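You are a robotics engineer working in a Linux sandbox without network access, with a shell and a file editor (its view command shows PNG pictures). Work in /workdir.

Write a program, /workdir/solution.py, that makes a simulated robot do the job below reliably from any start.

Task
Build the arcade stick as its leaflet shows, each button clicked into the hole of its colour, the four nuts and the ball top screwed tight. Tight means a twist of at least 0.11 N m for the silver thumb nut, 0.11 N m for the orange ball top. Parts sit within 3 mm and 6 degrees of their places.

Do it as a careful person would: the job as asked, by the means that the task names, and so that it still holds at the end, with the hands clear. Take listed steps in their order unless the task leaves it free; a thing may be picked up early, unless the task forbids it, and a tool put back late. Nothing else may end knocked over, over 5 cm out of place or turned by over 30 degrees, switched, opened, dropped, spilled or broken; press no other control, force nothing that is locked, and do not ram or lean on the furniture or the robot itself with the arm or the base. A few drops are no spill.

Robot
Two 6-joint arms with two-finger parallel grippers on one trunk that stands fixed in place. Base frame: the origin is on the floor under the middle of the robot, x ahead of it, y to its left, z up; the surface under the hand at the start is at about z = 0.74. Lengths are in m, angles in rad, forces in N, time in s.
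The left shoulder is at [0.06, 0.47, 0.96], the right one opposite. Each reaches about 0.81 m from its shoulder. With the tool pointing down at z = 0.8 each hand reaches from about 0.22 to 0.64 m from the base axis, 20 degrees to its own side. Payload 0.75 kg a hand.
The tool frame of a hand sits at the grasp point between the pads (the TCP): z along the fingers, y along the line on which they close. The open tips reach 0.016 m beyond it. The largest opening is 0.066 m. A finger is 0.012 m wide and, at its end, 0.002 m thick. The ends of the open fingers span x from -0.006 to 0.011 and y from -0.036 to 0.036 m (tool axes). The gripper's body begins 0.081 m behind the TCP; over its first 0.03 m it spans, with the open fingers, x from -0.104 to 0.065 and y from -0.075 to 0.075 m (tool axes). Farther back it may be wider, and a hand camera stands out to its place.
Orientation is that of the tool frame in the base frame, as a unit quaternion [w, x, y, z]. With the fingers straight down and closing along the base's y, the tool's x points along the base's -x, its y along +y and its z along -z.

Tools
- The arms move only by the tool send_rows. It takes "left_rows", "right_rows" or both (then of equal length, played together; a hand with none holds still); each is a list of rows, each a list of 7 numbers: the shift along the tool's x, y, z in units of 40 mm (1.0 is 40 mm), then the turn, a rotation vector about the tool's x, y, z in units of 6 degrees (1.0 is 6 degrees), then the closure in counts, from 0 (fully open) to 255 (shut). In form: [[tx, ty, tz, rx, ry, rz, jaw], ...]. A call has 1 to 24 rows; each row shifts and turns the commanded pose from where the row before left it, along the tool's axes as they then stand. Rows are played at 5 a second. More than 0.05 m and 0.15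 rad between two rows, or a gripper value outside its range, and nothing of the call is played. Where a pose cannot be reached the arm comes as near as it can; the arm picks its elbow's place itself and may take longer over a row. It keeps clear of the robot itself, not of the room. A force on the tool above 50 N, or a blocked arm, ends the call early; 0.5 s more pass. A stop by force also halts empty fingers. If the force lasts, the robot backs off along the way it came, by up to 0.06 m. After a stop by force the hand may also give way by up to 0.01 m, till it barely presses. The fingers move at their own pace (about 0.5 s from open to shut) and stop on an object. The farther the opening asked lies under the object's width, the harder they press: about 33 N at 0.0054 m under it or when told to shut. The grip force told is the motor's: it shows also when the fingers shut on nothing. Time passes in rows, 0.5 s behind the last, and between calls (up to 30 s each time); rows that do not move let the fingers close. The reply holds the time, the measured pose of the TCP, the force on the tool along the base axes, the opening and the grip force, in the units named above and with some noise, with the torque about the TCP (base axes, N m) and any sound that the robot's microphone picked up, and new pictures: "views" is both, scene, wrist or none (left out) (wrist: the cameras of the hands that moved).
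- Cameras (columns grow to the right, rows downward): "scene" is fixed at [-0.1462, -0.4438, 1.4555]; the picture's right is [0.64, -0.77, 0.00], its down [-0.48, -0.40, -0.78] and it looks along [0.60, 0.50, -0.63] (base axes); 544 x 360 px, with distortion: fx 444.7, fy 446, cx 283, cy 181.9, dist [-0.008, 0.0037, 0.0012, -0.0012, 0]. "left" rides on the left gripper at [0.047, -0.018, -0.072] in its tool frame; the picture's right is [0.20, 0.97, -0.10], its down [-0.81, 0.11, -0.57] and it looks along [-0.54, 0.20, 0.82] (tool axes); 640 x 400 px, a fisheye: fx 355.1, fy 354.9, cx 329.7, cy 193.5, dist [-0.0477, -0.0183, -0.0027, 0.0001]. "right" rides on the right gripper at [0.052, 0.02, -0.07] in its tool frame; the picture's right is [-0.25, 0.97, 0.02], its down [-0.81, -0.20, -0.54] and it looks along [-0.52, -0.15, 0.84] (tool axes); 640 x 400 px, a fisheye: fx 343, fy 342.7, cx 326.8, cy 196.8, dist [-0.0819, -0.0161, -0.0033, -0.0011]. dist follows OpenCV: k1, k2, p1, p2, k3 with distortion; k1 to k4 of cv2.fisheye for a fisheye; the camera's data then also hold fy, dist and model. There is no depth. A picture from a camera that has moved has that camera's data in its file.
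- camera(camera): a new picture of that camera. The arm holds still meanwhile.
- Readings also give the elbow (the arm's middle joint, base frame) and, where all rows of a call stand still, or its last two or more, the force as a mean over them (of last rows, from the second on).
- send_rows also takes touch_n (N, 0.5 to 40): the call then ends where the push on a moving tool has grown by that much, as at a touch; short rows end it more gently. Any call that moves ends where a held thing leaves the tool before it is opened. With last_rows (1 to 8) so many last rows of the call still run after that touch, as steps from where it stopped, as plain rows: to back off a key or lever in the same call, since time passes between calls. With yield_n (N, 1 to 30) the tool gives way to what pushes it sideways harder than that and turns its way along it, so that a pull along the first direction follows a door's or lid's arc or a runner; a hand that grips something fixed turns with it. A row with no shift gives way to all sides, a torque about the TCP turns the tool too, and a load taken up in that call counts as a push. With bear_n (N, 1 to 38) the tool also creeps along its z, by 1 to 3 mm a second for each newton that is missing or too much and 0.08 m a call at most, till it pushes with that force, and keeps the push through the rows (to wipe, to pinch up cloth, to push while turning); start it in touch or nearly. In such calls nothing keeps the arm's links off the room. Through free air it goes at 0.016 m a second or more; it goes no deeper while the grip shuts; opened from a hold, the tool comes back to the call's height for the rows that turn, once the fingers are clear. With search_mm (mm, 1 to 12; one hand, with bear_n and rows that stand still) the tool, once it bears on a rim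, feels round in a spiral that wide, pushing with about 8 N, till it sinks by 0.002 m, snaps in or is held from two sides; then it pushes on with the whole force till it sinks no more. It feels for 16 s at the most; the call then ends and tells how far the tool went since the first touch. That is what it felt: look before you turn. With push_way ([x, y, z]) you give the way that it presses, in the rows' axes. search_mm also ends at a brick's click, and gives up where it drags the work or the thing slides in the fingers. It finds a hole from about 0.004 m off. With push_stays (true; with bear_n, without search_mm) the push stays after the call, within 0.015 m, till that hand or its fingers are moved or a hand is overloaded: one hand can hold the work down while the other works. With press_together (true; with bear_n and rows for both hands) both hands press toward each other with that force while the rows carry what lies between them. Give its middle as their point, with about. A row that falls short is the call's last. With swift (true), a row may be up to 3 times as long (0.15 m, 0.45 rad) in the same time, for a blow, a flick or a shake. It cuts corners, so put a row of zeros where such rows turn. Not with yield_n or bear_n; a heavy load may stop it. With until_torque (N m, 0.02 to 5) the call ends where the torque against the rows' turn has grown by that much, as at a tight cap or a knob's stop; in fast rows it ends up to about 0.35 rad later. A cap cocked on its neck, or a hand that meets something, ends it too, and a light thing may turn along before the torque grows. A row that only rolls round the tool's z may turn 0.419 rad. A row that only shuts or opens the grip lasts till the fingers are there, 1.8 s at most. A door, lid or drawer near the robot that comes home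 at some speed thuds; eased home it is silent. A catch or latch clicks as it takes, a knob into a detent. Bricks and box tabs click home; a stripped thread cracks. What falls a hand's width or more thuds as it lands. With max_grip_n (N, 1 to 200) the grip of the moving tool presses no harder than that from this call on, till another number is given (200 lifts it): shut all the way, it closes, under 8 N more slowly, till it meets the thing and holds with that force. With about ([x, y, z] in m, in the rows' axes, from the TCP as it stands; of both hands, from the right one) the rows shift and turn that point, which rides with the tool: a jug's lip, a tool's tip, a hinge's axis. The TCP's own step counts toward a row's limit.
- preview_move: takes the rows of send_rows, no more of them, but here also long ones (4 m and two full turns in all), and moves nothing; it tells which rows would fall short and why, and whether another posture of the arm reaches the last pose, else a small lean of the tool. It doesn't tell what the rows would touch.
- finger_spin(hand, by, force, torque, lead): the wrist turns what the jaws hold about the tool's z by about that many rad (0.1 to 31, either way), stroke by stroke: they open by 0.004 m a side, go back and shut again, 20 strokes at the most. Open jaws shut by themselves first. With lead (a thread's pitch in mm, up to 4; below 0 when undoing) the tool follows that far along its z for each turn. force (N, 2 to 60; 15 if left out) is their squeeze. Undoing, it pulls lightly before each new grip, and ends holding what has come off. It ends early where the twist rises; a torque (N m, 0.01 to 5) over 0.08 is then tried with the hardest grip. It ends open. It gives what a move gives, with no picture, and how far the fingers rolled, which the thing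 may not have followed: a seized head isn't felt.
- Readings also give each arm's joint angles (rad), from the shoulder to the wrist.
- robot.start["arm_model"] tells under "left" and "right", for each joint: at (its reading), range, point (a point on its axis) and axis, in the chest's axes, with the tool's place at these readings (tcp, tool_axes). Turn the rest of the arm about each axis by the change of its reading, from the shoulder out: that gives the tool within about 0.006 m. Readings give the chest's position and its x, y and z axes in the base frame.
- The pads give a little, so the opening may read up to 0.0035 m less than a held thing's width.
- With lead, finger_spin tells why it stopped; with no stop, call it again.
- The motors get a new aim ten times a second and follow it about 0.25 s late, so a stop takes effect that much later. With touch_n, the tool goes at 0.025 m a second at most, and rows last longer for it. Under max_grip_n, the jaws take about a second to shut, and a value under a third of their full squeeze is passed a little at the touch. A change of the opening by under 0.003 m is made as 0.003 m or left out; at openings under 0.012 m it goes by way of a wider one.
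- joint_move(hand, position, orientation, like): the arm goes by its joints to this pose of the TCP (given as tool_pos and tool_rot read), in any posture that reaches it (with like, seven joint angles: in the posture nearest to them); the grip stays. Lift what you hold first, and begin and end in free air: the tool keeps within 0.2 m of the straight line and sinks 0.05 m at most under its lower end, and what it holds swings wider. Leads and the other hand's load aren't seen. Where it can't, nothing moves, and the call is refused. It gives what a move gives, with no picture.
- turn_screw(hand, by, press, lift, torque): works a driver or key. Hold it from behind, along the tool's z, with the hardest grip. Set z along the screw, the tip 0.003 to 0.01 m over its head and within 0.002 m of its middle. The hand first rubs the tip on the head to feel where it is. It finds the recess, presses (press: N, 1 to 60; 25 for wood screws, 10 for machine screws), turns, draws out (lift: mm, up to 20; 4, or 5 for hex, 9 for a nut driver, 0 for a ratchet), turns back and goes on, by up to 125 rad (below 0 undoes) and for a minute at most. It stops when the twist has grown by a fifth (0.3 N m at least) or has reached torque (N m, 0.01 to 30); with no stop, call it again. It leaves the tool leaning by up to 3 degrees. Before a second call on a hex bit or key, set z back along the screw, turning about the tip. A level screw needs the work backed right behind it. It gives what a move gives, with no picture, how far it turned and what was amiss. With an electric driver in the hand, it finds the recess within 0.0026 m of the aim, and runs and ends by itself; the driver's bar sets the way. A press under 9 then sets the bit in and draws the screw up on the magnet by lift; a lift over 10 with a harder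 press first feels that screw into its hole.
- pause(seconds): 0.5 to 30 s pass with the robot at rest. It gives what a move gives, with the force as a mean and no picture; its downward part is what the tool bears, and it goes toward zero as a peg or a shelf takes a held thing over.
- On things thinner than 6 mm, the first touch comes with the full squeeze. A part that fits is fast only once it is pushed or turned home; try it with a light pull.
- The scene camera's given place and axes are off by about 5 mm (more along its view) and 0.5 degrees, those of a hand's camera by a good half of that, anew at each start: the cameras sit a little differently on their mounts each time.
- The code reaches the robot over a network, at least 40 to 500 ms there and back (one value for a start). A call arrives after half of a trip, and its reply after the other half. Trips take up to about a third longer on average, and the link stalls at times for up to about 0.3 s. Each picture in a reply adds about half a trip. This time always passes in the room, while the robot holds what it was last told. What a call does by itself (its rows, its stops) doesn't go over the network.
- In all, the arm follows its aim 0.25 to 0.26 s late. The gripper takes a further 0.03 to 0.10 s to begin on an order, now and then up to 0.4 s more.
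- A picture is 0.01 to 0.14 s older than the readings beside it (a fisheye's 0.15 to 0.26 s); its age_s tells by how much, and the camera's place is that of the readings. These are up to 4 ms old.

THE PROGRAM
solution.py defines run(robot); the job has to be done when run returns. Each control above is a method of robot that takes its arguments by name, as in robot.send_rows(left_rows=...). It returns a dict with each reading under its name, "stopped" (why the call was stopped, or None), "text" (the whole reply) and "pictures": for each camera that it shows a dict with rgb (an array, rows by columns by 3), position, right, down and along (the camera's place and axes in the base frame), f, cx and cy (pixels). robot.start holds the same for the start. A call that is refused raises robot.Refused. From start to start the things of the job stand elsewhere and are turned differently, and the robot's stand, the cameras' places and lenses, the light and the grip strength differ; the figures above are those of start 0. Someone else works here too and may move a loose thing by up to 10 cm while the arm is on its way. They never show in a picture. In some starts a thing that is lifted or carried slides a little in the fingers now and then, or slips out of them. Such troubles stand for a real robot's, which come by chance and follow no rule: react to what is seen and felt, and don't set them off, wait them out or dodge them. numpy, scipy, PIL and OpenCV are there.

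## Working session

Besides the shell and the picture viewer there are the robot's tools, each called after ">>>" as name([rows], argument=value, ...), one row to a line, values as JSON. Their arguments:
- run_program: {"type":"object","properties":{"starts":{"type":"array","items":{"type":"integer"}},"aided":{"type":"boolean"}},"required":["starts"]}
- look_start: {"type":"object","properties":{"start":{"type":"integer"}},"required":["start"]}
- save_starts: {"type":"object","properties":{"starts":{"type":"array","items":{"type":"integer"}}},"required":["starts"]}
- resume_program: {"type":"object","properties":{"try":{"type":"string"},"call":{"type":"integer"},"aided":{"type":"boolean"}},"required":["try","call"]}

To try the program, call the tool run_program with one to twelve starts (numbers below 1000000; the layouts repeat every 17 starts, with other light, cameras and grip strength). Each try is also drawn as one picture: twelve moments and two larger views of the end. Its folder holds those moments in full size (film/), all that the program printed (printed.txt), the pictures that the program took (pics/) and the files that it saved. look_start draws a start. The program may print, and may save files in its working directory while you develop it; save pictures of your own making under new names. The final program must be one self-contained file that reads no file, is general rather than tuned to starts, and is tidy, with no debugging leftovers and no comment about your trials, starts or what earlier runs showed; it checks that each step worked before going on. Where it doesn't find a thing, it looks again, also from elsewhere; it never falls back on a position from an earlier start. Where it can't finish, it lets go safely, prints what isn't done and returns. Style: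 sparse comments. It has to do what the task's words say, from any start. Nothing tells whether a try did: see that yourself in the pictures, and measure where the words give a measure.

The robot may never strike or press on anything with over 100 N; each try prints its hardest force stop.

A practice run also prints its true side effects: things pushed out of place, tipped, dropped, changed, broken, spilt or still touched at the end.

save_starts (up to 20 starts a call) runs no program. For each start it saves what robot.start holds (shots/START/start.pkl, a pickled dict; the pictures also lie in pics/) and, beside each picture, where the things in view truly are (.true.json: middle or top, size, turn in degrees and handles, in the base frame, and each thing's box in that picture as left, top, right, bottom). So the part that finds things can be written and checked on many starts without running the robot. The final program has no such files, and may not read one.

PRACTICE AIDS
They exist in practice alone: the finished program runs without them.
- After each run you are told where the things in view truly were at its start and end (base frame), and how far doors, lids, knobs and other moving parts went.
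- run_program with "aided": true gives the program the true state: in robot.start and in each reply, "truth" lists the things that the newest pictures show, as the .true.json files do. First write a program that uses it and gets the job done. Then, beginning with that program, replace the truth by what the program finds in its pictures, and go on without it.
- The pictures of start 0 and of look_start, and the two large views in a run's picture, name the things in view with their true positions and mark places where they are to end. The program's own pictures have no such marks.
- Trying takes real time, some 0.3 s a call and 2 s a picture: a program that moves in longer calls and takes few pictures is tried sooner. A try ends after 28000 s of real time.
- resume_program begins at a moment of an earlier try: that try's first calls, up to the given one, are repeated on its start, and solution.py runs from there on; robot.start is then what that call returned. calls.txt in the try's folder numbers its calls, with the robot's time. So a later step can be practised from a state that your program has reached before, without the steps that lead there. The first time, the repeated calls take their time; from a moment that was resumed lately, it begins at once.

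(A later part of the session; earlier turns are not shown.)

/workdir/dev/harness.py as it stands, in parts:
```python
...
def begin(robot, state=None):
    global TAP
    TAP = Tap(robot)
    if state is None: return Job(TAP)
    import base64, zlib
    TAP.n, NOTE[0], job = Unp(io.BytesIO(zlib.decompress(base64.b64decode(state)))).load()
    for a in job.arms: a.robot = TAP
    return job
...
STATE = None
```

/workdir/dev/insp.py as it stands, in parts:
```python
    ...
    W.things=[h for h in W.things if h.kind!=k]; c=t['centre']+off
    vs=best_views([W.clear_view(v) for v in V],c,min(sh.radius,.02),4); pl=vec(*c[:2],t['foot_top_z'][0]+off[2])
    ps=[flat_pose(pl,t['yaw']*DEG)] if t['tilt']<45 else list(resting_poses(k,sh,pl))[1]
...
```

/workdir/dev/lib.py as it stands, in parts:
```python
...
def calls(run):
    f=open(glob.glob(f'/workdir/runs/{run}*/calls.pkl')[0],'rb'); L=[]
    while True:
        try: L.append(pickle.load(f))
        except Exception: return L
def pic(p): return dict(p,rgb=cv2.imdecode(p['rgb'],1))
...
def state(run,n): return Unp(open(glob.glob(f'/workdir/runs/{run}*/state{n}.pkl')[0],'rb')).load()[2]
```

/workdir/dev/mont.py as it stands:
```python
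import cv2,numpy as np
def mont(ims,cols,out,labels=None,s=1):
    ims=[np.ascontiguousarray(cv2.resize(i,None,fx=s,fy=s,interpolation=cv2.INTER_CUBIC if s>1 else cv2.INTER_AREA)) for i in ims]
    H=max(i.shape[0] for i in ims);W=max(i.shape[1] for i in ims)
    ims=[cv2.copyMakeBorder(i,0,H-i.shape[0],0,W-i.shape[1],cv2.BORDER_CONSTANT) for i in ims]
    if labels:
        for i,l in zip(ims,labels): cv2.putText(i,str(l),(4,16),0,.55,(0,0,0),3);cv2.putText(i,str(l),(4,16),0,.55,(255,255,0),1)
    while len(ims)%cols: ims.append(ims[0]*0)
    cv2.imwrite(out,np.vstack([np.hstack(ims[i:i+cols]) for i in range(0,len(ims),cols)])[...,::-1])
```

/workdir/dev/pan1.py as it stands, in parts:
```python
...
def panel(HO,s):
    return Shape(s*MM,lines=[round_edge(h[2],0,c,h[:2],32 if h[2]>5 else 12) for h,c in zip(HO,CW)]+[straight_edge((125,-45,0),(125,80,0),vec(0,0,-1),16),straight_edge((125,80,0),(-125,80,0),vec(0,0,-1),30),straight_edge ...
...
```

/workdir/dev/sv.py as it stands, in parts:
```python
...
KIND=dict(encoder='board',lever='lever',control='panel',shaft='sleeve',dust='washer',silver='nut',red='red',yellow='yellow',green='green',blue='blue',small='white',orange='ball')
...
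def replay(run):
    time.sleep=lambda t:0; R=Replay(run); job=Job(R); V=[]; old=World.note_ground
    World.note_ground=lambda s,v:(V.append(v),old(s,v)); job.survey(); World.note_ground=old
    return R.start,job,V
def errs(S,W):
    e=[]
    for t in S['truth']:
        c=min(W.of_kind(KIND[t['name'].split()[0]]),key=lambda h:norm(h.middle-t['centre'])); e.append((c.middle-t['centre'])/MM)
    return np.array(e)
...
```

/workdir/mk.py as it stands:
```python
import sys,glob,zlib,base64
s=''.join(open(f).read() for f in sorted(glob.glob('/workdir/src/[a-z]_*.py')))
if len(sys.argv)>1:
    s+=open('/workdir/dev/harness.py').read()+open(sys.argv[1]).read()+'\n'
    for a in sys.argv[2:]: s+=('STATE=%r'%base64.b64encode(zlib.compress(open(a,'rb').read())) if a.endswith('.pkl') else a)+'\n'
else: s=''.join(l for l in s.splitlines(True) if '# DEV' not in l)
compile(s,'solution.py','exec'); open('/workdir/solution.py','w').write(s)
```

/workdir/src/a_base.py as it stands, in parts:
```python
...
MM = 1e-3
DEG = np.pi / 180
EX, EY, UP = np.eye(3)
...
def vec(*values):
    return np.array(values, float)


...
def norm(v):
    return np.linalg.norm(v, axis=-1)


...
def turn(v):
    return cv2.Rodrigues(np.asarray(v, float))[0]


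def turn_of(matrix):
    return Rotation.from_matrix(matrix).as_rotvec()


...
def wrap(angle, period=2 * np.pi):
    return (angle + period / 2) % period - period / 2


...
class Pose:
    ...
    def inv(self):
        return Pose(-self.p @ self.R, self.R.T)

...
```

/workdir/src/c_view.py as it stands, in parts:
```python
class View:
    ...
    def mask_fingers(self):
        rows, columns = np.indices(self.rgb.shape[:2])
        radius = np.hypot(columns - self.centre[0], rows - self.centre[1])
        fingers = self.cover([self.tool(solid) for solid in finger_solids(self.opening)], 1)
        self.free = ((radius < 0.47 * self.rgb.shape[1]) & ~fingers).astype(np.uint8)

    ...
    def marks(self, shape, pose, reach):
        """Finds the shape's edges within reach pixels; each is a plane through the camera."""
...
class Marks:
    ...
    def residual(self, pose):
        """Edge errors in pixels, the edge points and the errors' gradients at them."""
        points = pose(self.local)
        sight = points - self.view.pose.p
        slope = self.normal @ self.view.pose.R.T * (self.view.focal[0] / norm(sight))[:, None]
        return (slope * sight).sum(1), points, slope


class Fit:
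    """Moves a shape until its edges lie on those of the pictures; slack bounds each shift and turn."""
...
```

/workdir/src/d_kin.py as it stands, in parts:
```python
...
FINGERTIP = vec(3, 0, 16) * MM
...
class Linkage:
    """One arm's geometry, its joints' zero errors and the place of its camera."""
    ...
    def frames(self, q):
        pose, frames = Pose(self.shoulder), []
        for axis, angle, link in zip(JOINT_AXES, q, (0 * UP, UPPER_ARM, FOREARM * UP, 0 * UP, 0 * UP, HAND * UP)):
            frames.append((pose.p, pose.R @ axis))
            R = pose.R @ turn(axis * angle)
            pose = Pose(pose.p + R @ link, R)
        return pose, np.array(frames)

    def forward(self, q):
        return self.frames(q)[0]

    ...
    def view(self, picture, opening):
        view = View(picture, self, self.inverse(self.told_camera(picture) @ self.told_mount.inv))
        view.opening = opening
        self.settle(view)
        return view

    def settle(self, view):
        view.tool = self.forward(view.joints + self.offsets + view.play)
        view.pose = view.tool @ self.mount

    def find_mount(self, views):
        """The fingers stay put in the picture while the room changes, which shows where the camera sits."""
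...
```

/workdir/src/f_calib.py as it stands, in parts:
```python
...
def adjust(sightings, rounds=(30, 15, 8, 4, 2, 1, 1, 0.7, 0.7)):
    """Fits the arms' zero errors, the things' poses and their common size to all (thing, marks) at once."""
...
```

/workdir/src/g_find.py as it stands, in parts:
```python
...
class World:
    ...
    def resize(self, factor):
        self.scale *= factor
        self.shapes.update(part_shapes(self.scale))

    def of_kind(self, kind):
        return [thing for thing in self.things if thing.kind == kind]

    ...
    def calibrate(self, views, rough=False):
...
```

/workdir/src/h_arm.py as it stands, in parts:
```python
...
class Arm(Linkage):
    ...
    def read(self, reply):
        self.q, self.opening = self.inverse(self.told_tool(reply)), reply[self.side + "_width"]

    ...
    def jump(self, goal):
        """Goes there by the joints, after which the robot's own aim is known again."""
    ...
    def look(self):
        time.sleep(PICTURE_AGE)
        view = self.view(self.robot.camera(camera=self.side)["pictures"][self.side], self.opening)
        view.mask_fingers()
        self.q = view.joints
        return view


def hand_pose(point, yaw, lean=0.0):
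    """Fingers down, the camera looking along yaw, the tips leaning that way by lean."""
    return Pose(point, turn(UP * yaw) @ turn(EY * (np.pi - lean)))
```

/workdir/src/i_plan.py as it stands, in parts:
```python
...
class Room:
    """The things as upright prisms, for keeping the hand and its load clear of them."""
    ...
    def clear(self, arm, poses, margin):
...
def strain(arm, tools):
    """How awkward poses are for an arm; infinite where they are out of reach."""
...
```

```bash
cd /workdir && cat > dev/x4.py <<'E'
def run(robot):
    job=begin(robot,STATE); W=job.world; a=job.arms[0]; rng=np.random.default_rng(0); n=0
    while n<45:
        p=W.panel.pose(vec(rng.uniform(-60,60),rng.uniform(-20,40),0)*MM)
        g=hand_pose(p,rng.uniform(-3,3),rng.uniform(-.7,.7))@Pose(-rng.uniform(.07,.17)*UP)
        if not np.isfinite(strain(a,g)) or not Room(W).clear(a,[g],.02): continue
        n+=1; a.jump(g+.02*UP); a.look()
E
python3 mk.py dev/x4.py runs/016_start114/state45.pkl
```

```text
(no output)
```

>>> resume_program(try="016_start114", call=45)

```text
start 114: the program ran to its end; ended at 232 s after 90 calls; force stops 0; side effects: none; picture: runs/017_start114/film.png
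truly, at the start (base frame, m): encoder board middle [0.546, -0.156, 0.751], turned 141.0 degrees; lever unit middle [0.618, 0.128, 0.778], turned 22.0 degrees; control panel middle [0.475, 0.399, 0.753], turned -1.0 degrees; shaft sleeve middle [0.326, 0.293, 0.753], turned -112.0 degrees; dust washer middle [0.342, 0.127, 0.747], turned 68.0 degrees; silver thumb nut middle [0.305, 0.205, 0.745], turned 75.0 degrees; silver thumb nut middle [0.306, 0.287, 0.745], turned 176.0 degrees; silver thumb nut middle [0.389, 0.292, 0.745], turned 10.0 degrees; silver thumb nut middle [0.372, 0.191, 0.745], turned 100.0 degrees; red arcade button middle [0.35, 0.018, 0.752], turned 96.0 degrees; red arcade button middle [0.287, -0.045, 0.752], turned -160.0 degrees; yellow arcade button middle [0.381, -0.058, 0.752], turned -25.0 degrees; yellow arcade button middle [0.409, -0.007, 0.752], turned 107.0 degrees; green arcade button middle [0.454, -0.084, 0.752], turned -5.0 degrees; green arcade button middle [0.296, 0.043, 0.752], turned 129.0 degrees; blue arcade button middle [0.364, -0.194, 0.752], turned -173.0 degrees
truly, at the end (base frame, m): encoder board middle [0.546, -0.156, 0.751], turned 141.0 degrees; lever unit middle [0.618, 0.128, 0.778], turned 22.0 degrees; control panel middle [0.475, 0.399, 0.753], turned -1.0 degrees; shaft sleeve middle [0.326, 0.293, 0.753], turned -112.0 degrees; dust washer middle [0.342, 0.127, 0.747], turned 68.0 degrees; silver thumb nut middle [0.305, 0.205, 0.745], turned 75.0 degrees; silver thumb nut middle [0.306, 0.287, 0.745], turned 176.0 degrees; silver thumb nut middle [0.389, 0.292, 0.745], turned 10.0 degrees; silver thumb nut middle [0.372, 0.191, 0.745], turned 100.0 degrees; red arcade button middle [0.35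, 0.018, 0.752], turned 96.0 degrees; red arcade button middle [0.287, -0.045, 0.752], turned -160.0 degrees; yellow arcade button middle [0.381, -0.058, 0.752], turned -25.0 degrees; yellow arcade button middle [0.409, -0.007, 0.752], turned 107.0 degrees; green arcade button middle [0.454, -0.084, 0.752], turned -5.0 degrees; green arcade button middle [0.296, 0.043, 0.752], turned 129.0 degrees; blue arcade button middle [0.364, -0.194, 0.752], turned -173.0 degrees
```

```bash
cd /workdir/dev && cat > kin2.py <<'E'
from lib import *
from scipy.optimize import least_squares
def data(st,run):
    job=state(st,45); W=job.world; a=job.arms[0]; R=[]; prev=None
    for name,kw,r in calls(run)[1:]:
        if name=='camera' and prev!='send_rows':
            v=a.view(pic(r['pictures']['left']),.066); v.mask_fingers()
            f=Fit([v],W.panel.shape,W.panel.pose,[5*MM]*3+[.03]*3,(12,7,4,2,2))
            if f.support>.7: R.append((v.joints,v.pose.inv@f.pose))
        prev=name
    return W,a,R
def torque(a,q):
    T,fr=a.frames(q); P=[(fr[1,0]+fr[2,0])/2,(fr[2,0]+fr[3,0])/2,fr[3,0]+T.axis*.07]; m=[.8,.75,.5]
    return np.array([sum(np.cross(P[k]-fr[j,0],-9.8*m[k]*UP)@fr[j,1] for k in range(min(max(j-1,0),2),3)) for j in range(6)])
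for st,run in(('016_start114','017'),('013_start104','014')):
  W,a,R=data(st,run); print(len(R)); TQ=[torque(a,q) for q,_ in R]
  models=dict(none=(0,lambda q,t,x:0),flex=(4,lambda q,t,x:np.r_[0,x*t[1:5],0]),gain=(6,lambda q,t,x:x*q),both=(10,lambda q,t,x:np.r_[0,x[:4]*t[1:5],0]+x[4:]*q),
     back=(6,lambda q,t,x:np.r_[0,x[:4]*t[1:5],0]+np.r_[0,0,0,x[4:]*np.tanh(t[3:5]/.02),0]),sin=(12,lambda q,t,x:x[:6]*np.sin(q)+x[6:]*np.cos(q)))
  for k,(n,fn) in models.items():
    def res(x):
        M=a.mount@Pose(x[6:9],turn(x[9:12])); P=W.panel.pose@Pose(R=turn(x[12:15]))+x[15:18]; o=[]
        for (q,rel),t in zip(R,TQ):
            X=a.forward(q+x[:6]+fn(q,t,x[19:]))@M@Pose(rel.p*(1+x[18]),rel.R); o+=[*(X.p-P.p)/MM,*turn_of(X.R@P.R.T)/DEG*3]
        return np.r_[o,x[:6]*3,x[6:9]*500,x[9:12]*50,x[12:14]*1e4,x[19:]*3]
    s=least_squares(res,np.r_[a.offsets,np.zeros(13+n)],x_scale=1e-3); e=s.fun[:6*len(R)].reshape(-1,6)
    print(k,e.std(0),'off',s.x[:6]/DEG,'mount',s.x[6:12]*1e3,'scale',round(s.x[18],4),'x',s.x[19:]*1e3,(W.panel.pose.p+s.x[15:18])/MM)
E
python3 kin2.py
```

```text
45
none [0.34 0.4  0.31 0.35 0.25 0.17] off [-0.02  0.09  0.18  4.95  0.23  0.78] mount [ 0.19 -0.47 -0.05 -2.59  0.04 -1.47] scale -0.0012 x [] [474.53 413.8  750.21]
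flex [0.34 0.39 0.31 0.35 0.23 0.16] off [-0.02 -0.19  0.36  4.95  0.22  0.77] mount [ 0.18 -0.36 -0.13 -2.6   0.05 -1.33] scale -0.0017 x [ 0.49 -0.33  2.37 -3.26] [473.93 413.84 750.83]
gain [0.34 0.38 0.32 0.36 0.22 0.15] off [-0.01  0.01  0.29  4.95  0.15  0.77] mount [ 0.19 -0.19 -0.25 -2.53  0.06 -1.38] scale -0.0027 x [-2.21  0.85 -0.4  -0.23  1.03 -0.  ] [474.25 413.99 750.95]
both [0.35 0.37 0.32 0.36 0.22 0.15] off [-0.01 -0.41  0.33  4.95  0.09  0.75] mount [ 0.16 -0.33 -0.25 -2.53  0.03 -1.3 ] scale -0.0004 x [ 2.08 -2.59 -0.64  8.15 -1.05 -5.52  1.66 -0.75  3.37 -0.02] [474.42 413.9  750.61]
back [0.32 0.39 0.32 0.36 0.24 0.16] off [-0.02 -0.23  0.43  4.95  0.23  0.76] mount [ 0.17 -0.35 -0.14 -2.57 -0.04 -1.35] scale -0.0018 x [  0.57  -0.67   3.87 -10.39  -0.13   0.83] [473.84 413.89 750.95]
sin [0.35 0.38 0.31 0.34 0.22 0.2 ] off [-0.02 -0.11  0.02  4.84  0.28  0.77] mount [ 0.16 -0.29 -0.39 -2.53  0.15 -1.25] scale 0.0008 x [  0.67   4.71   2.31  -0.99   0.96   0.16 -11.34   1.45  -3.19   2.41  -2.42   0.54] [473.82 409.33 750.4 ]
44
none [0.14 0.11 0.14 0.18 0.16 0.1 ] off [ 0.    0.15 -0.19  0.1  -0.04  5.33] mount [-0.1  -0.71 -0.19 -1.82 -0.2   1.41] scale 0.0021 x [] [429.96 424.24 752.56]
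flex [0.13 0.1  0.13 0.18 0.15 0.09] off [ 0.    0.16 -0.2   0.11 -0.05  5.31] mount [-0.09 -0.72 -0.21 -1.87 -0.21  1.37] scale 0.0021 x [-0.14  0.41  4.16 -4.03] [429.77 424.27 752.55]
gain [0.13 0.11 0.13 0.18 0.15 0.09] off [ 0.    0.27 -0.11  0.11 -0.07  5.32] mount [-0.09 -0.68 -0.16 -1.97 -0.24  1.33] scale 0.0007 x [-2.28 -2.66 -1.14 -0.62  0.14 -0.2 ] [430.24 424.31 752.5 ]
both [0.13 0.1  0.13 0.18 0.15 0.09] off [0.   0.44 0.14 0.11 0.   5.31] mount [-0.11 -0.48 -0.28 -1.93 -0.22  1.33] scale -0.0015 x [ -1.03   1.15   2.88 -10.27  -3.34  -0.29  -3.56   0.46  -2.78  -0.09] [429.87 424.43 752.91]
back [0.13 0.1  0.14 0.18 0.15 0.09] off [ 0.    0.16 -0.21  0.11 -0.06  5.32] mount [-0.08 -0.71 -0.21 -1.87 -0.2   1.34] scale 0.0021 x [-0.15  0.54  1.95  0.37  0.18 -0.32] [429.78 424.28 752.54]
sin [0.13 0.1  0.12 0.18 0.15 0.07] off [ 0.   -0.32 -0.12  0.09 -0.12  5.32] mount [-0.08 -0.66 -0.16 -1.99 -0.21  1.27] scale 0.0006 x [-1.2  -0.09 -0.68 -0.66  0.51 -0.13 -6.1   9.37  2.08  0.38  0.69 -0.47] [429.76 422.11 752.56]
```

```bash
cd /workdir/dev && cat > t.py <<'E'
from sv import *
S,job,V=replay('016_start114'); W=job.world; a=job.arms[0]; C=calls('016_start114')
V=[v for v in V if v.arm is a]; m0=a.mount; b=Linkage(S,'left'); b.find_mount(V)
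a.offsets=vec(-1.95,.09,.18,4.95,.23,.78)*DEG; a.mount=a.mount@Pose(vec(.19,-.47,-.05)*MM,turn(vec(-2.59,.04,-1.47)*1e-3))
for n,m in(('told',a.told_mount),('fingers',b.mount),('survey',m0)): print(n,(m.p-a.mount.p)/MM,turn_of(m.R@a.mount.R.T)/DEG,((m@a.mount.inv)(FINGERTIP)-FINGERTIP)/MM)
for i,v in enumerate(V):
    v.play*=0; a.settle(v); a.read(C[25+2*i][2]); o=[]
    for t in(W.panel,W.case):
        f=Fit([v],t.shape,t.pose,[5*MM]*3+[1e-4,1e-4,.03],(12,7,4,2,2))
        o.append(f'{(f.pose.p-t.pose.p)/MM} {wrap(f.pose.yaw-t.pose.yaw)/DEG:.2f} {f.support:.2f}/{f.share:.2f}' if f.support>.6 and f.share>.25 else '-')
    print(((v.joints-a.q)*1e3).round(0),*o,sep=' | ')
E
python3 t.py | grep -v rej
```

```text
survey 20 0.9642158734185131 [array([-1.81,  0.61, -0.1 ,  4.83,  0.16,  0.33]), array([ 1.44,  0.23,  0.55, -4.12, -0.4 ,  1.12])]
told [-0.77  1.46  1.34] [0.29 0.05 0.27] [-0.77  0.81  1.45]
fingers [-0.64 -0.27 -0.74] [0.06 0.2  0.07] [-0.34 -0.41 -0.58]
survey [-0.42 -0.11 -0.28] [-0.02  0.16  0.06] [-0.19 -0.12 -0.17]
[-1.  0.  1.  1. -0. -1.] | [-0.97 -1.24  2.82] -0.52 0.78/1.00 | -
[-1.  0. -1.  2.  1. -2.] | [-0.43 -0.18  2.78] -0.54 0.86/0.79 | [-2.99  0.86  3.98] -0.40 0.92/0.54
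[ 0.  2. -2. -0.  1. -0.] | [ 0.71 -0.37  3.3 ] -0.32 0.84/0.30 | [-0.87 -1.23  0.15] -0.60 0.75/0.30
[-0.  1. -2.  1.  1.  1.] | [ 1.7  -0.55  3.85] -0.61 0.80/0.80 | [-0.56  0.08  3.42] -0.50 0.86/0.88
[-0.  0.  0.  1. -1.  0.] | - | [-0.13 -1.21  3.42] -0.41 0.89/0.97
[ 0. -0.  1.  1. -2.  0.] | [ 0.71 -0.43  3.91] -0.52 0.77/0.97 | [ 0.34  2.33 -1.95] -0.56 0.67/0.36
[-0.  1. -1.  1.  1.  1.] | [ 0.41 -1.33  3.14] -0.63 0.79/0.74 | [-1.29 -1.57  2.79] -0.49 0.78/0.53
[-1. -1.  2.  2. -2. -1.] | [-0.63 -0.83  2.77] -0.48 0.84/0.45 | [-3.1  -0.17  3.12] -0.62 0.92/0.82
[-1.  1. -1.  3.  1. -2.] | - | [-1.02 -1.22  0.22] -0.75 0.69/0.47
[-1. -1.  2.  3. -2. -1.] | [-1.8  -0.19  2.25] -0.52 0.80/0.85 | [-4.7   0.28  2.74] -0.47 0.85/1.00
```

```bash
cd /workdir/dev && cat > t.py <<'E'
from sv import *
import lib
S,job,V=replay('016_start114'); W=job.world; a=job.arms[0]
V=[v for v in V if v.arm is a]; X=[]
for name,kw,r in calls('017')[1:]:
    if name=='camera':
        v=a.view(pic(r['pictures']['left']),.066); v.mask_fingers(); v.mv=abs(v.joints-a.q).max(); X.append(v)
    else: a.read(r)
print(np.array([v.mv*1e3 for v in X]).round())
def sight(V,things):
    o=[]
    for v in V:
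        for t in things:
            big=t in(W.case,W.panel)
            f=Fit([v],t.shape,t.pose,[5*MM]*3+[.02]*3,(10,6,3,2)) if big else Fit([v],t.shape,t.pose,[3*MM]*3+[.01]*3,(5,2))
            if f.support>.6 and f.share>(.25 if big else .85): o.append((t,f.marks[0]))
    return o
def go(name,s):
    for i in range(2): W.resize(adjust(s()))
    s=s(); e=errs(S,W)
    print(name,a.offsets/DEG,a.mount.p/MM,round(W.scale,4),W.panel.middle/MM,round(W.panel.pose.yaw/DEG,2),'play',np.std([m.view.play for _,m in s],0)*1e3,'res',np.median([np.median(abs(m.residual(t.pose)[0])) for t,m in s]).round(2))
go('survey panel',lambda:sight(V,[W.panel])); go('extra',lambda:sight(X,[W.panel])); go('both',lambda:sight(V+X,[W.panel])); go('survey case',lambda:sight(V,[W.case])); go('small',lambda:sight(V,W.things[2:]))
E
python3 t.py | grep -v rej
```

```text
survey 20 0.9642158734185131 [array([-1.81,  0.61, -0.1 ,  4.83,  0.16,  0.33]), array([ 1.44,  0.23,  0.55, -4.12, -0.4 ,  1.12])]
[ 7.  2.  8.  3.  3.  3.  2.  4. 10.  5.  4.  2.  2.  8.  5.  4.  2.  5.  4.  1.  7.  4.  3.  3.  1.  5.  2.  2.  3.  1.  5.  5.  4.  5. 10.  2.  3.  2.  3.  9.  3.  3.  4.  1. 26.]
survey panel [-0.    0.25 -0.01  4.79  0.28  0.46] [ 45.07 -17.04 -72.24] 0.9636 [475.24 413.25 751.77] 0.33 play [0.13 0.14 0.1  0.19 0.1  0.07] res 0.26
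extra [0.   0.16 0.19 4.9  0.15 0.6 ] [ 44.68 -16.6  -71.92] 0.9621 [474.47 413.97 751.22] 0.2 play [0.19 0.19 0.16 0.15 0.17 0.09] res 0.19
both [-0.    0.16  0.13  4.81  0.21  0.43] [ 44.8  -16.69 -72.29] 0.9637 [474.86 413.44 751.6 ] 0.36 play [0.18 0.15 0.18 0.17 0.18 0.09] res 0.2
survey case [-0.    0.09  0.31  4.81  0.06  0.47] [ 44.61 -16.74 -72.49] 0.9624 [474.86 413.44 751.59] 0.36 play [0.29 0.24 0.2  0.25 0.16 0.08] res 0.24
small [-0.04  0.3   0.2   3.01 -0.02 -0.96] [ 44.44 -16.75 -72.56] 0.8394 [474.86 413.44 751.41] 0.36 play [0. 0. 0. 0. 0. 0.] res 0.23
```

```bash
cd /workdir/dev && cat > t.py <<'E'
from sv import *
import lib
S,job,V=replay('016_start114'); D=pickle.dumps(([setattr(a,'robot',None) for a in job.arms],job,V))
def sight(V,things,sl):
    o=[]
    for v in V:
        for t in things:
            big=t in(W.case,W.panel)
            f=Fit([v],t.shape,t.pose,[sl*5*MM]*3+[sl*.02]*3,(10,6,3,2) if sl==1 else (4,2)) if big else Fit([v],t.shape,t.pose,[3*MM]*3+[.01]*3,(5,2))
            if f.support>.6 and f.share>(.25 if big else .85): o.append((t,f.marks[0]))
    return o
for name,vs,ts,sl in(('big',slice(0,20),slice(0,2),1),('bigtight',slice(0,20),slice(0,2),.1),('leftbig',slice(10,20),slice(0,2),1),('leftall',slice(10,20),slice(0,20),1),('rightall',slice(0,10),slice(0,20),1),('big+2',slice(0,20),slice(0,4),1),('alltight',slice(0,20),slice(0,20),.1)):
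    _,job,V=pickle.loads(D); W=job.world
    for i in range(2): W.resize(adjust(sight(V[vs],W.things[ts],sl)))
    s=sight(V[vs],W.things[ts],sl)
    print(name,len(s),[a.offsets/DEG for a in job.arms],round(W.scale,4),W.panel.middle/MM,W.case.pose.p/MM,'play',np.std([m.view.play for _,m in s],0)*1e3)
print([(V.index(m.view),t.kind,np.median(abs(m.residual(t.pose)[0])).round(2).item()) for t,m in s if t.kind in('case','panel')])
E
python3 t.py | grep -v rej
```

```text
survey 20 0.9642158734185131 [array([-1.81,  0.61, -0.1 ,  4.83,  0.16,  0.33]), array([ 1.44,  0.23,  0.55, -4.12, -0.4 ,  1.12])]
big 23 [array([-1.92,  0.2 ,  0.07,  4.84,  0.21,  0.43]), array([ 1.31, -0.13,  0.46, -3.99, -0.01,  1.03])] 0.9647 [473.24 399.82 751.23] [484.42 141.8  738.35] play [0.28 0.18 0.22 0.29 0.21 0.18]
bigtight 23 [array([-1.94,  0.19,  0.05,  4.85,  0.23,  0.42]), array([ 1.3 , -0.12,  0.44, -3.96,  0.01,  0.99])] 0.9648 [473.24 399.75 751.47] [484.4  141.72 738.62] play [0.26 0.17 0.21 0.28 0.21 0.17]
leftbig 17 [array([-0.  ,  0.19,  0.06,  4.85,  0.25,  0.45]), array([ 1.44,  0.23,  0.55, -4.12, -0.4 ,  1.12])] 0.9635 [475.26 413.8  751.84] [494.85 156.57 739.  ] play [0.24 0.22 0.23 0.32 0.21 0.19]
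leftall 66 [array([-0.25,  0.18,  0.12,  4.86,  0.22,  0.47]), array([ 1.44,  0.23,  0.55, -4.12, -0.4 ,  1.12])] 0.963 [474.9  411.98 751.68] [493.37 154.74 738.98] play [0.22 0.3  0.26 0.31 0.13 0.31]
rightall 53 [array([-1.81,  0.61, -0.1 ,  4.83,  0.16,  0.33]), array([-0.04,  0.02,  0.67, -4.14, -0.26,  0.96])] 0.96 [492.08 380.48 753.76] [498.94 128.73 738.45] play [0.17 0.2  0.16 0.25 0.14 0.19]
big+2 38 [array([-1.85,  0.28,  0.07,  4.83,  0.15,  0.39]), array([ 1.41, -0.13,  0.68, -4.09, -0.29,  1.11])] 0.9644 [473.34 400.22 750.41] [484.91 142.19 737.47] play [0.35 0.23 0.24 0.35 0.21 0.22]
alltight 119 [array([-1.8 ,  0.61, -0.07,  4.84,  0.12,  0.33]), array([ 1.45,  0.26,  0.54, -4.14, -0.42,  1.1 ])] 0.9646 [473.48 400.55 748.11] [485.58 142.36 735.06] play [0.32 0.3  0.49 0.54 0.45 0.36]
[(3, 'case', 0.29), (7, 'case', 0.28), (7, 'panel', 0.36), (8, 'case', 0.25), (8, 'panel', 0.28), (9, 'case', 0.22), (10, 'panel', 0.32), (11, 'case', 0.31), (11, 'panel', 0.26), (12, 'case', 0.24), (12, 'panel', 0.19), (13, 'case', 0.24), (13, 'panel', 0.3), (14, 'case', 0.22), (15, 'case', 0.5), (15, 'panel', 0.3), (16, 'case', 0.42), (16, 'panel', 0.3), (17, 'case', 0.18), (17, 'panel', 0.24), (18, 'case', 0.23), (19, 'case', 0.21), (19, 'panel', 0.18)]
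```

```bash
cd /workdir/dev && cat > t.py <<'E'
from sv import *
import lib
for run in('016_start114','016_start104'):
  S,job,V=replay(run); W=job.world; T=W.things; W.things=T[:2]; W.calibrate(V); W.calibrate(V); W.things=T
  print([a.offsets/DEG for a in job.arms],W.scale,W.level/MM)
  for tr in S['truth']:
    t=min(W.of_kind(KIND[tr['name'].split()[0]]),key=lambda h:norm(h.middle-tr['centre'])); o=[]
    for a in job.arms:
        vs=[v for v in V if v.arm is a and (f:=Fit([v],t.shape,t.pose,[3*MM]*3+[.01]*3,(8,5,2))).support>.6 and f.share>.85]
        if len(vs)>1:
            f=Fit(vs,t.shape,t.pose,[5*MM]*3+[.001,.001,.02],(8,5,3,2,2)); o.append(f"{len(vs)} {((f.pose.p-vec(*tr['centre'][:2],tr['foot_top_z'][0]))/MM).round(1)}".ljust(22))
        else: o.append(' '*22)
    print(t.kind.ljust(7),vec(*tr['centre'][:2]),*o,tr['foot_top_z'])
E
python3 t.py | grep -v rej
```

```text
survey 20 0.9642158734185131 [array([-1.81,  0.61, -0.1 ,  4.83,  0.16,  0.33]), array([ 1.44,  0.23,  0.55, -4.12, -0.4 ,  1.12])]
[array([-1.92,  0.2 ,  0.07,  4.84,  0.21,  0.43]), array([ 1.31, -0.13,  0.46, -3.99, -0.01,  1.03])] 0.9647318974837578 736.4158137708943
board   [ 0.55 -0.16] 3 [-4.7 -1.2 -0.2]     5 [-3.1 -1.1 -1.2]     [0.746, 0.757]
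lever   [0.62 0.13] 4 [-2.7 -0.7 -1. ]     3 [-2.5 -0.2 -1.6]     [0.738, 0.818]
panel   [0.47 0.4 ] 3 [-1.8  0.7 -1.2]                            [0.751, 0.754]
sleeve  [0.33 0.29] 3 [-2.8  1.  -0.3]                            [0.738, 0.769]
washer  [0.34 0.13] 2 [-3.7 -0.2 -0.9]                            [0.746, 0.748]
nut     [0.3 0.2] 3 [-3.3  1.  -0.7]                            [0.738, 0.751]
nut     [0.31 0.29] 4 [-3.9  1.3 -0.7]                            [0.738, 0.751]
nut     [0.39 0.29] 3 [-2.2  0.4 -1.6]                            [0.738, 0.751]
nut     [0.37 0.19] 4 [-3.   0.2 -1.1]                            [0.738, 0.751]
red     [0.35 0.02] 3 [-5.   0.8  0.3]     2 [-3.1 -1.5  0.9]     [0.738, 0.765]
red     [ 0.29 -0.04] 2 [-4.9  0.6  0.4]     2 [-3.2  0.1  0. ]     [0.738, 0.765]
yellow  [ 0.38 -0.06] 2 [-5.3 -0.3  0.3]     3 [-2.9 -0.8 -0.1]     [0.738, 0.765]
yellow  [ 0.41 -0.01]                        5 [-3.3 -1.   0.4]     [0.738, 0.765]
green   [ 0.45 -0.08] 3 [-4.6 -1.4  0.5]     4 [-3.4 -1.2  0.3]     [0.738, 0.765]
green   [0.3  0.04] 2 [-4.8  1.   0.5]     2 [-3.9  0.3 -0. ]     [0.738, 0.765]
blue    [ 0.36 -0.19] 2 [-5.6 -1.1  0.3]     3 [-2.6 -0.9  1.1]     [0.738, 0.765]
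survey 20 0.955313029682106 [array([ 0.02, -0.  , -0.16,  0.06, -0.05,  5.3 ]), array([ 0.58,  0.29, -0.44, -1.48, -0.18,  0.98])]
[array([ 0.02, -0.05, -0.14,  0.07, -0.01,  5.28]), array([ 0.58,  0.19, -0.48, -1.5 , -0.09,  0.93])] 0.9557541531177114 739.6266154689314
board   [ 0.55 -0.12] 3 [ 0.7 -0.2  0.9]     5 [ 1.4 -0.2  1.4]     [0.747, 0.758]
lever   [ 0.62 -0.15] 2 [ 2.3 -1.3  0.7]     5 [ 2.4 -0.7  1.5]     [0.739, 0.818]
panel   [0.43 0.42] 3 [1.  0.2 1.8]        2 [ 0.9 -2.6  2.6]     [0.752, 0.755]
sleeve  [0.47 0.03] 2 [0.6 0.2 2.2]        3 [ 0.9 -0.4  1.6]     [0.739, 0.77]
washer  [0.32 0.15] 3 [1.1 0.1 1.4]                               [0.747, 0.749]
nut     [0.27 0.35] 3 [ 0.9 -0.3  0.8]                            [0.739, 0.752]
nut     [0.32 0.2 ] 5 [ 0.8 -0.2  0.8]                            [0.739, 0.752]
nut     [0.36 0.24] 4 [1.3 0.3 0.7]                               [0.739, 0.752]
nut     [0.35 0.18] 5 [ 0.9 -0.1  1.1]                            [0.739, 0.752]
red     [ 0.52 -0.2 ] 2 [ 1.7 -3.   1.8]     5 [ 2.2 -0.4  2.6]     [0.731, 0.759]
red     [0.4  0.01] 2 [ 1.4 -1.   0.7]     3 [ 1.8 -0.5  1.7]     [0.739, 0.766]
yellow  [0.34 0.07] 4 [1.3 0.6 1.8]        2 [ 1.6 -1.1  2.4]     [0.739, 0.766]
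yellow  [ 0.37 -0.06] 2 [0.9 0.8 2. ]        3 [ 1.5 -0.1  2. ]     [0.739, 0.766]
green   [0.31 0.02]                        2 [ 1.1 -0.2  1.4]     [0.739, 0.766]
green   [ 0.46 -0.14] 2 [ 0.9 -0.1  2.9]     6 [ 1.2 -1.   2.3]     [0.739, 0.766]
blue    [ 0.41 -0.28]                        6 [ 2.  -1.   3.2]     [0.731, 0.759]
```

```bash
cd /workdir && wc -l src/*.py dev/*.py && cat mk.py
```

```text
    94 src/a_base.py
   119 src/b_shapes.py
   159 src/c_view.py
    96 src/d_kin.py
   102 src/e_parts.py
    52 src/f_calib.py
   329 src/g_find.py
   129 src/h_arm.py
   154 src/i_plan.py
   129 src/j_hands.py
    38 src/k_job.py
    17 dev/boxfit.py
     5 dev/c.py
    54 dev/explib.py
    12 dev/fing0.py
    44 dev/fing1.py
    25 dev/fing2.py
    17 dev/fr.py
    17 dev/geo.py
    60 dev/geom.py
    54 dev/harness.py
    14 dev/insp.py
    40 dev/kin1.py
    26 dev/kin2.py
    39 dev/lib.py
     9 dev/mont.py
     9 dev/n.py
    20 dev/pan0.py
    48 dev/pan1.py
    14 dev/plan0.py
    15 dev/plot.py
    36 dev/stagea.py
    25 dev/stageb.py
    25 dev/sv.py
    13 dev/t.py
    14 dev/top.py
    15 dev/x1.py
    19 dev/x2.py
    10 dev/x3.py
     7 dev/x4.py
  2104 total
import sys,glob,zlib,base64
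s=''.join(open(f).read() for f in sorted(glob.glob('/workdir/src/[a-z]_*.py')))
if len(sys.argv)>1:
    s+=open('/workdir/dev/harness.py').read()+open(sys.argv[1]).read()+'\n'
    for a in sys.argv[2:]: s+=('STATE=%r'%base64.b64encode(zlib.compress(open(a,'rb').read())) if a.endswith('.pkl') else a)+'\n'
else: s=''.join(l for l in s.splitlines(True) if '# DEV' not in l)
compile(s,'solution.py','exec'); open('/workdir/solution.py','w').write(s)
```

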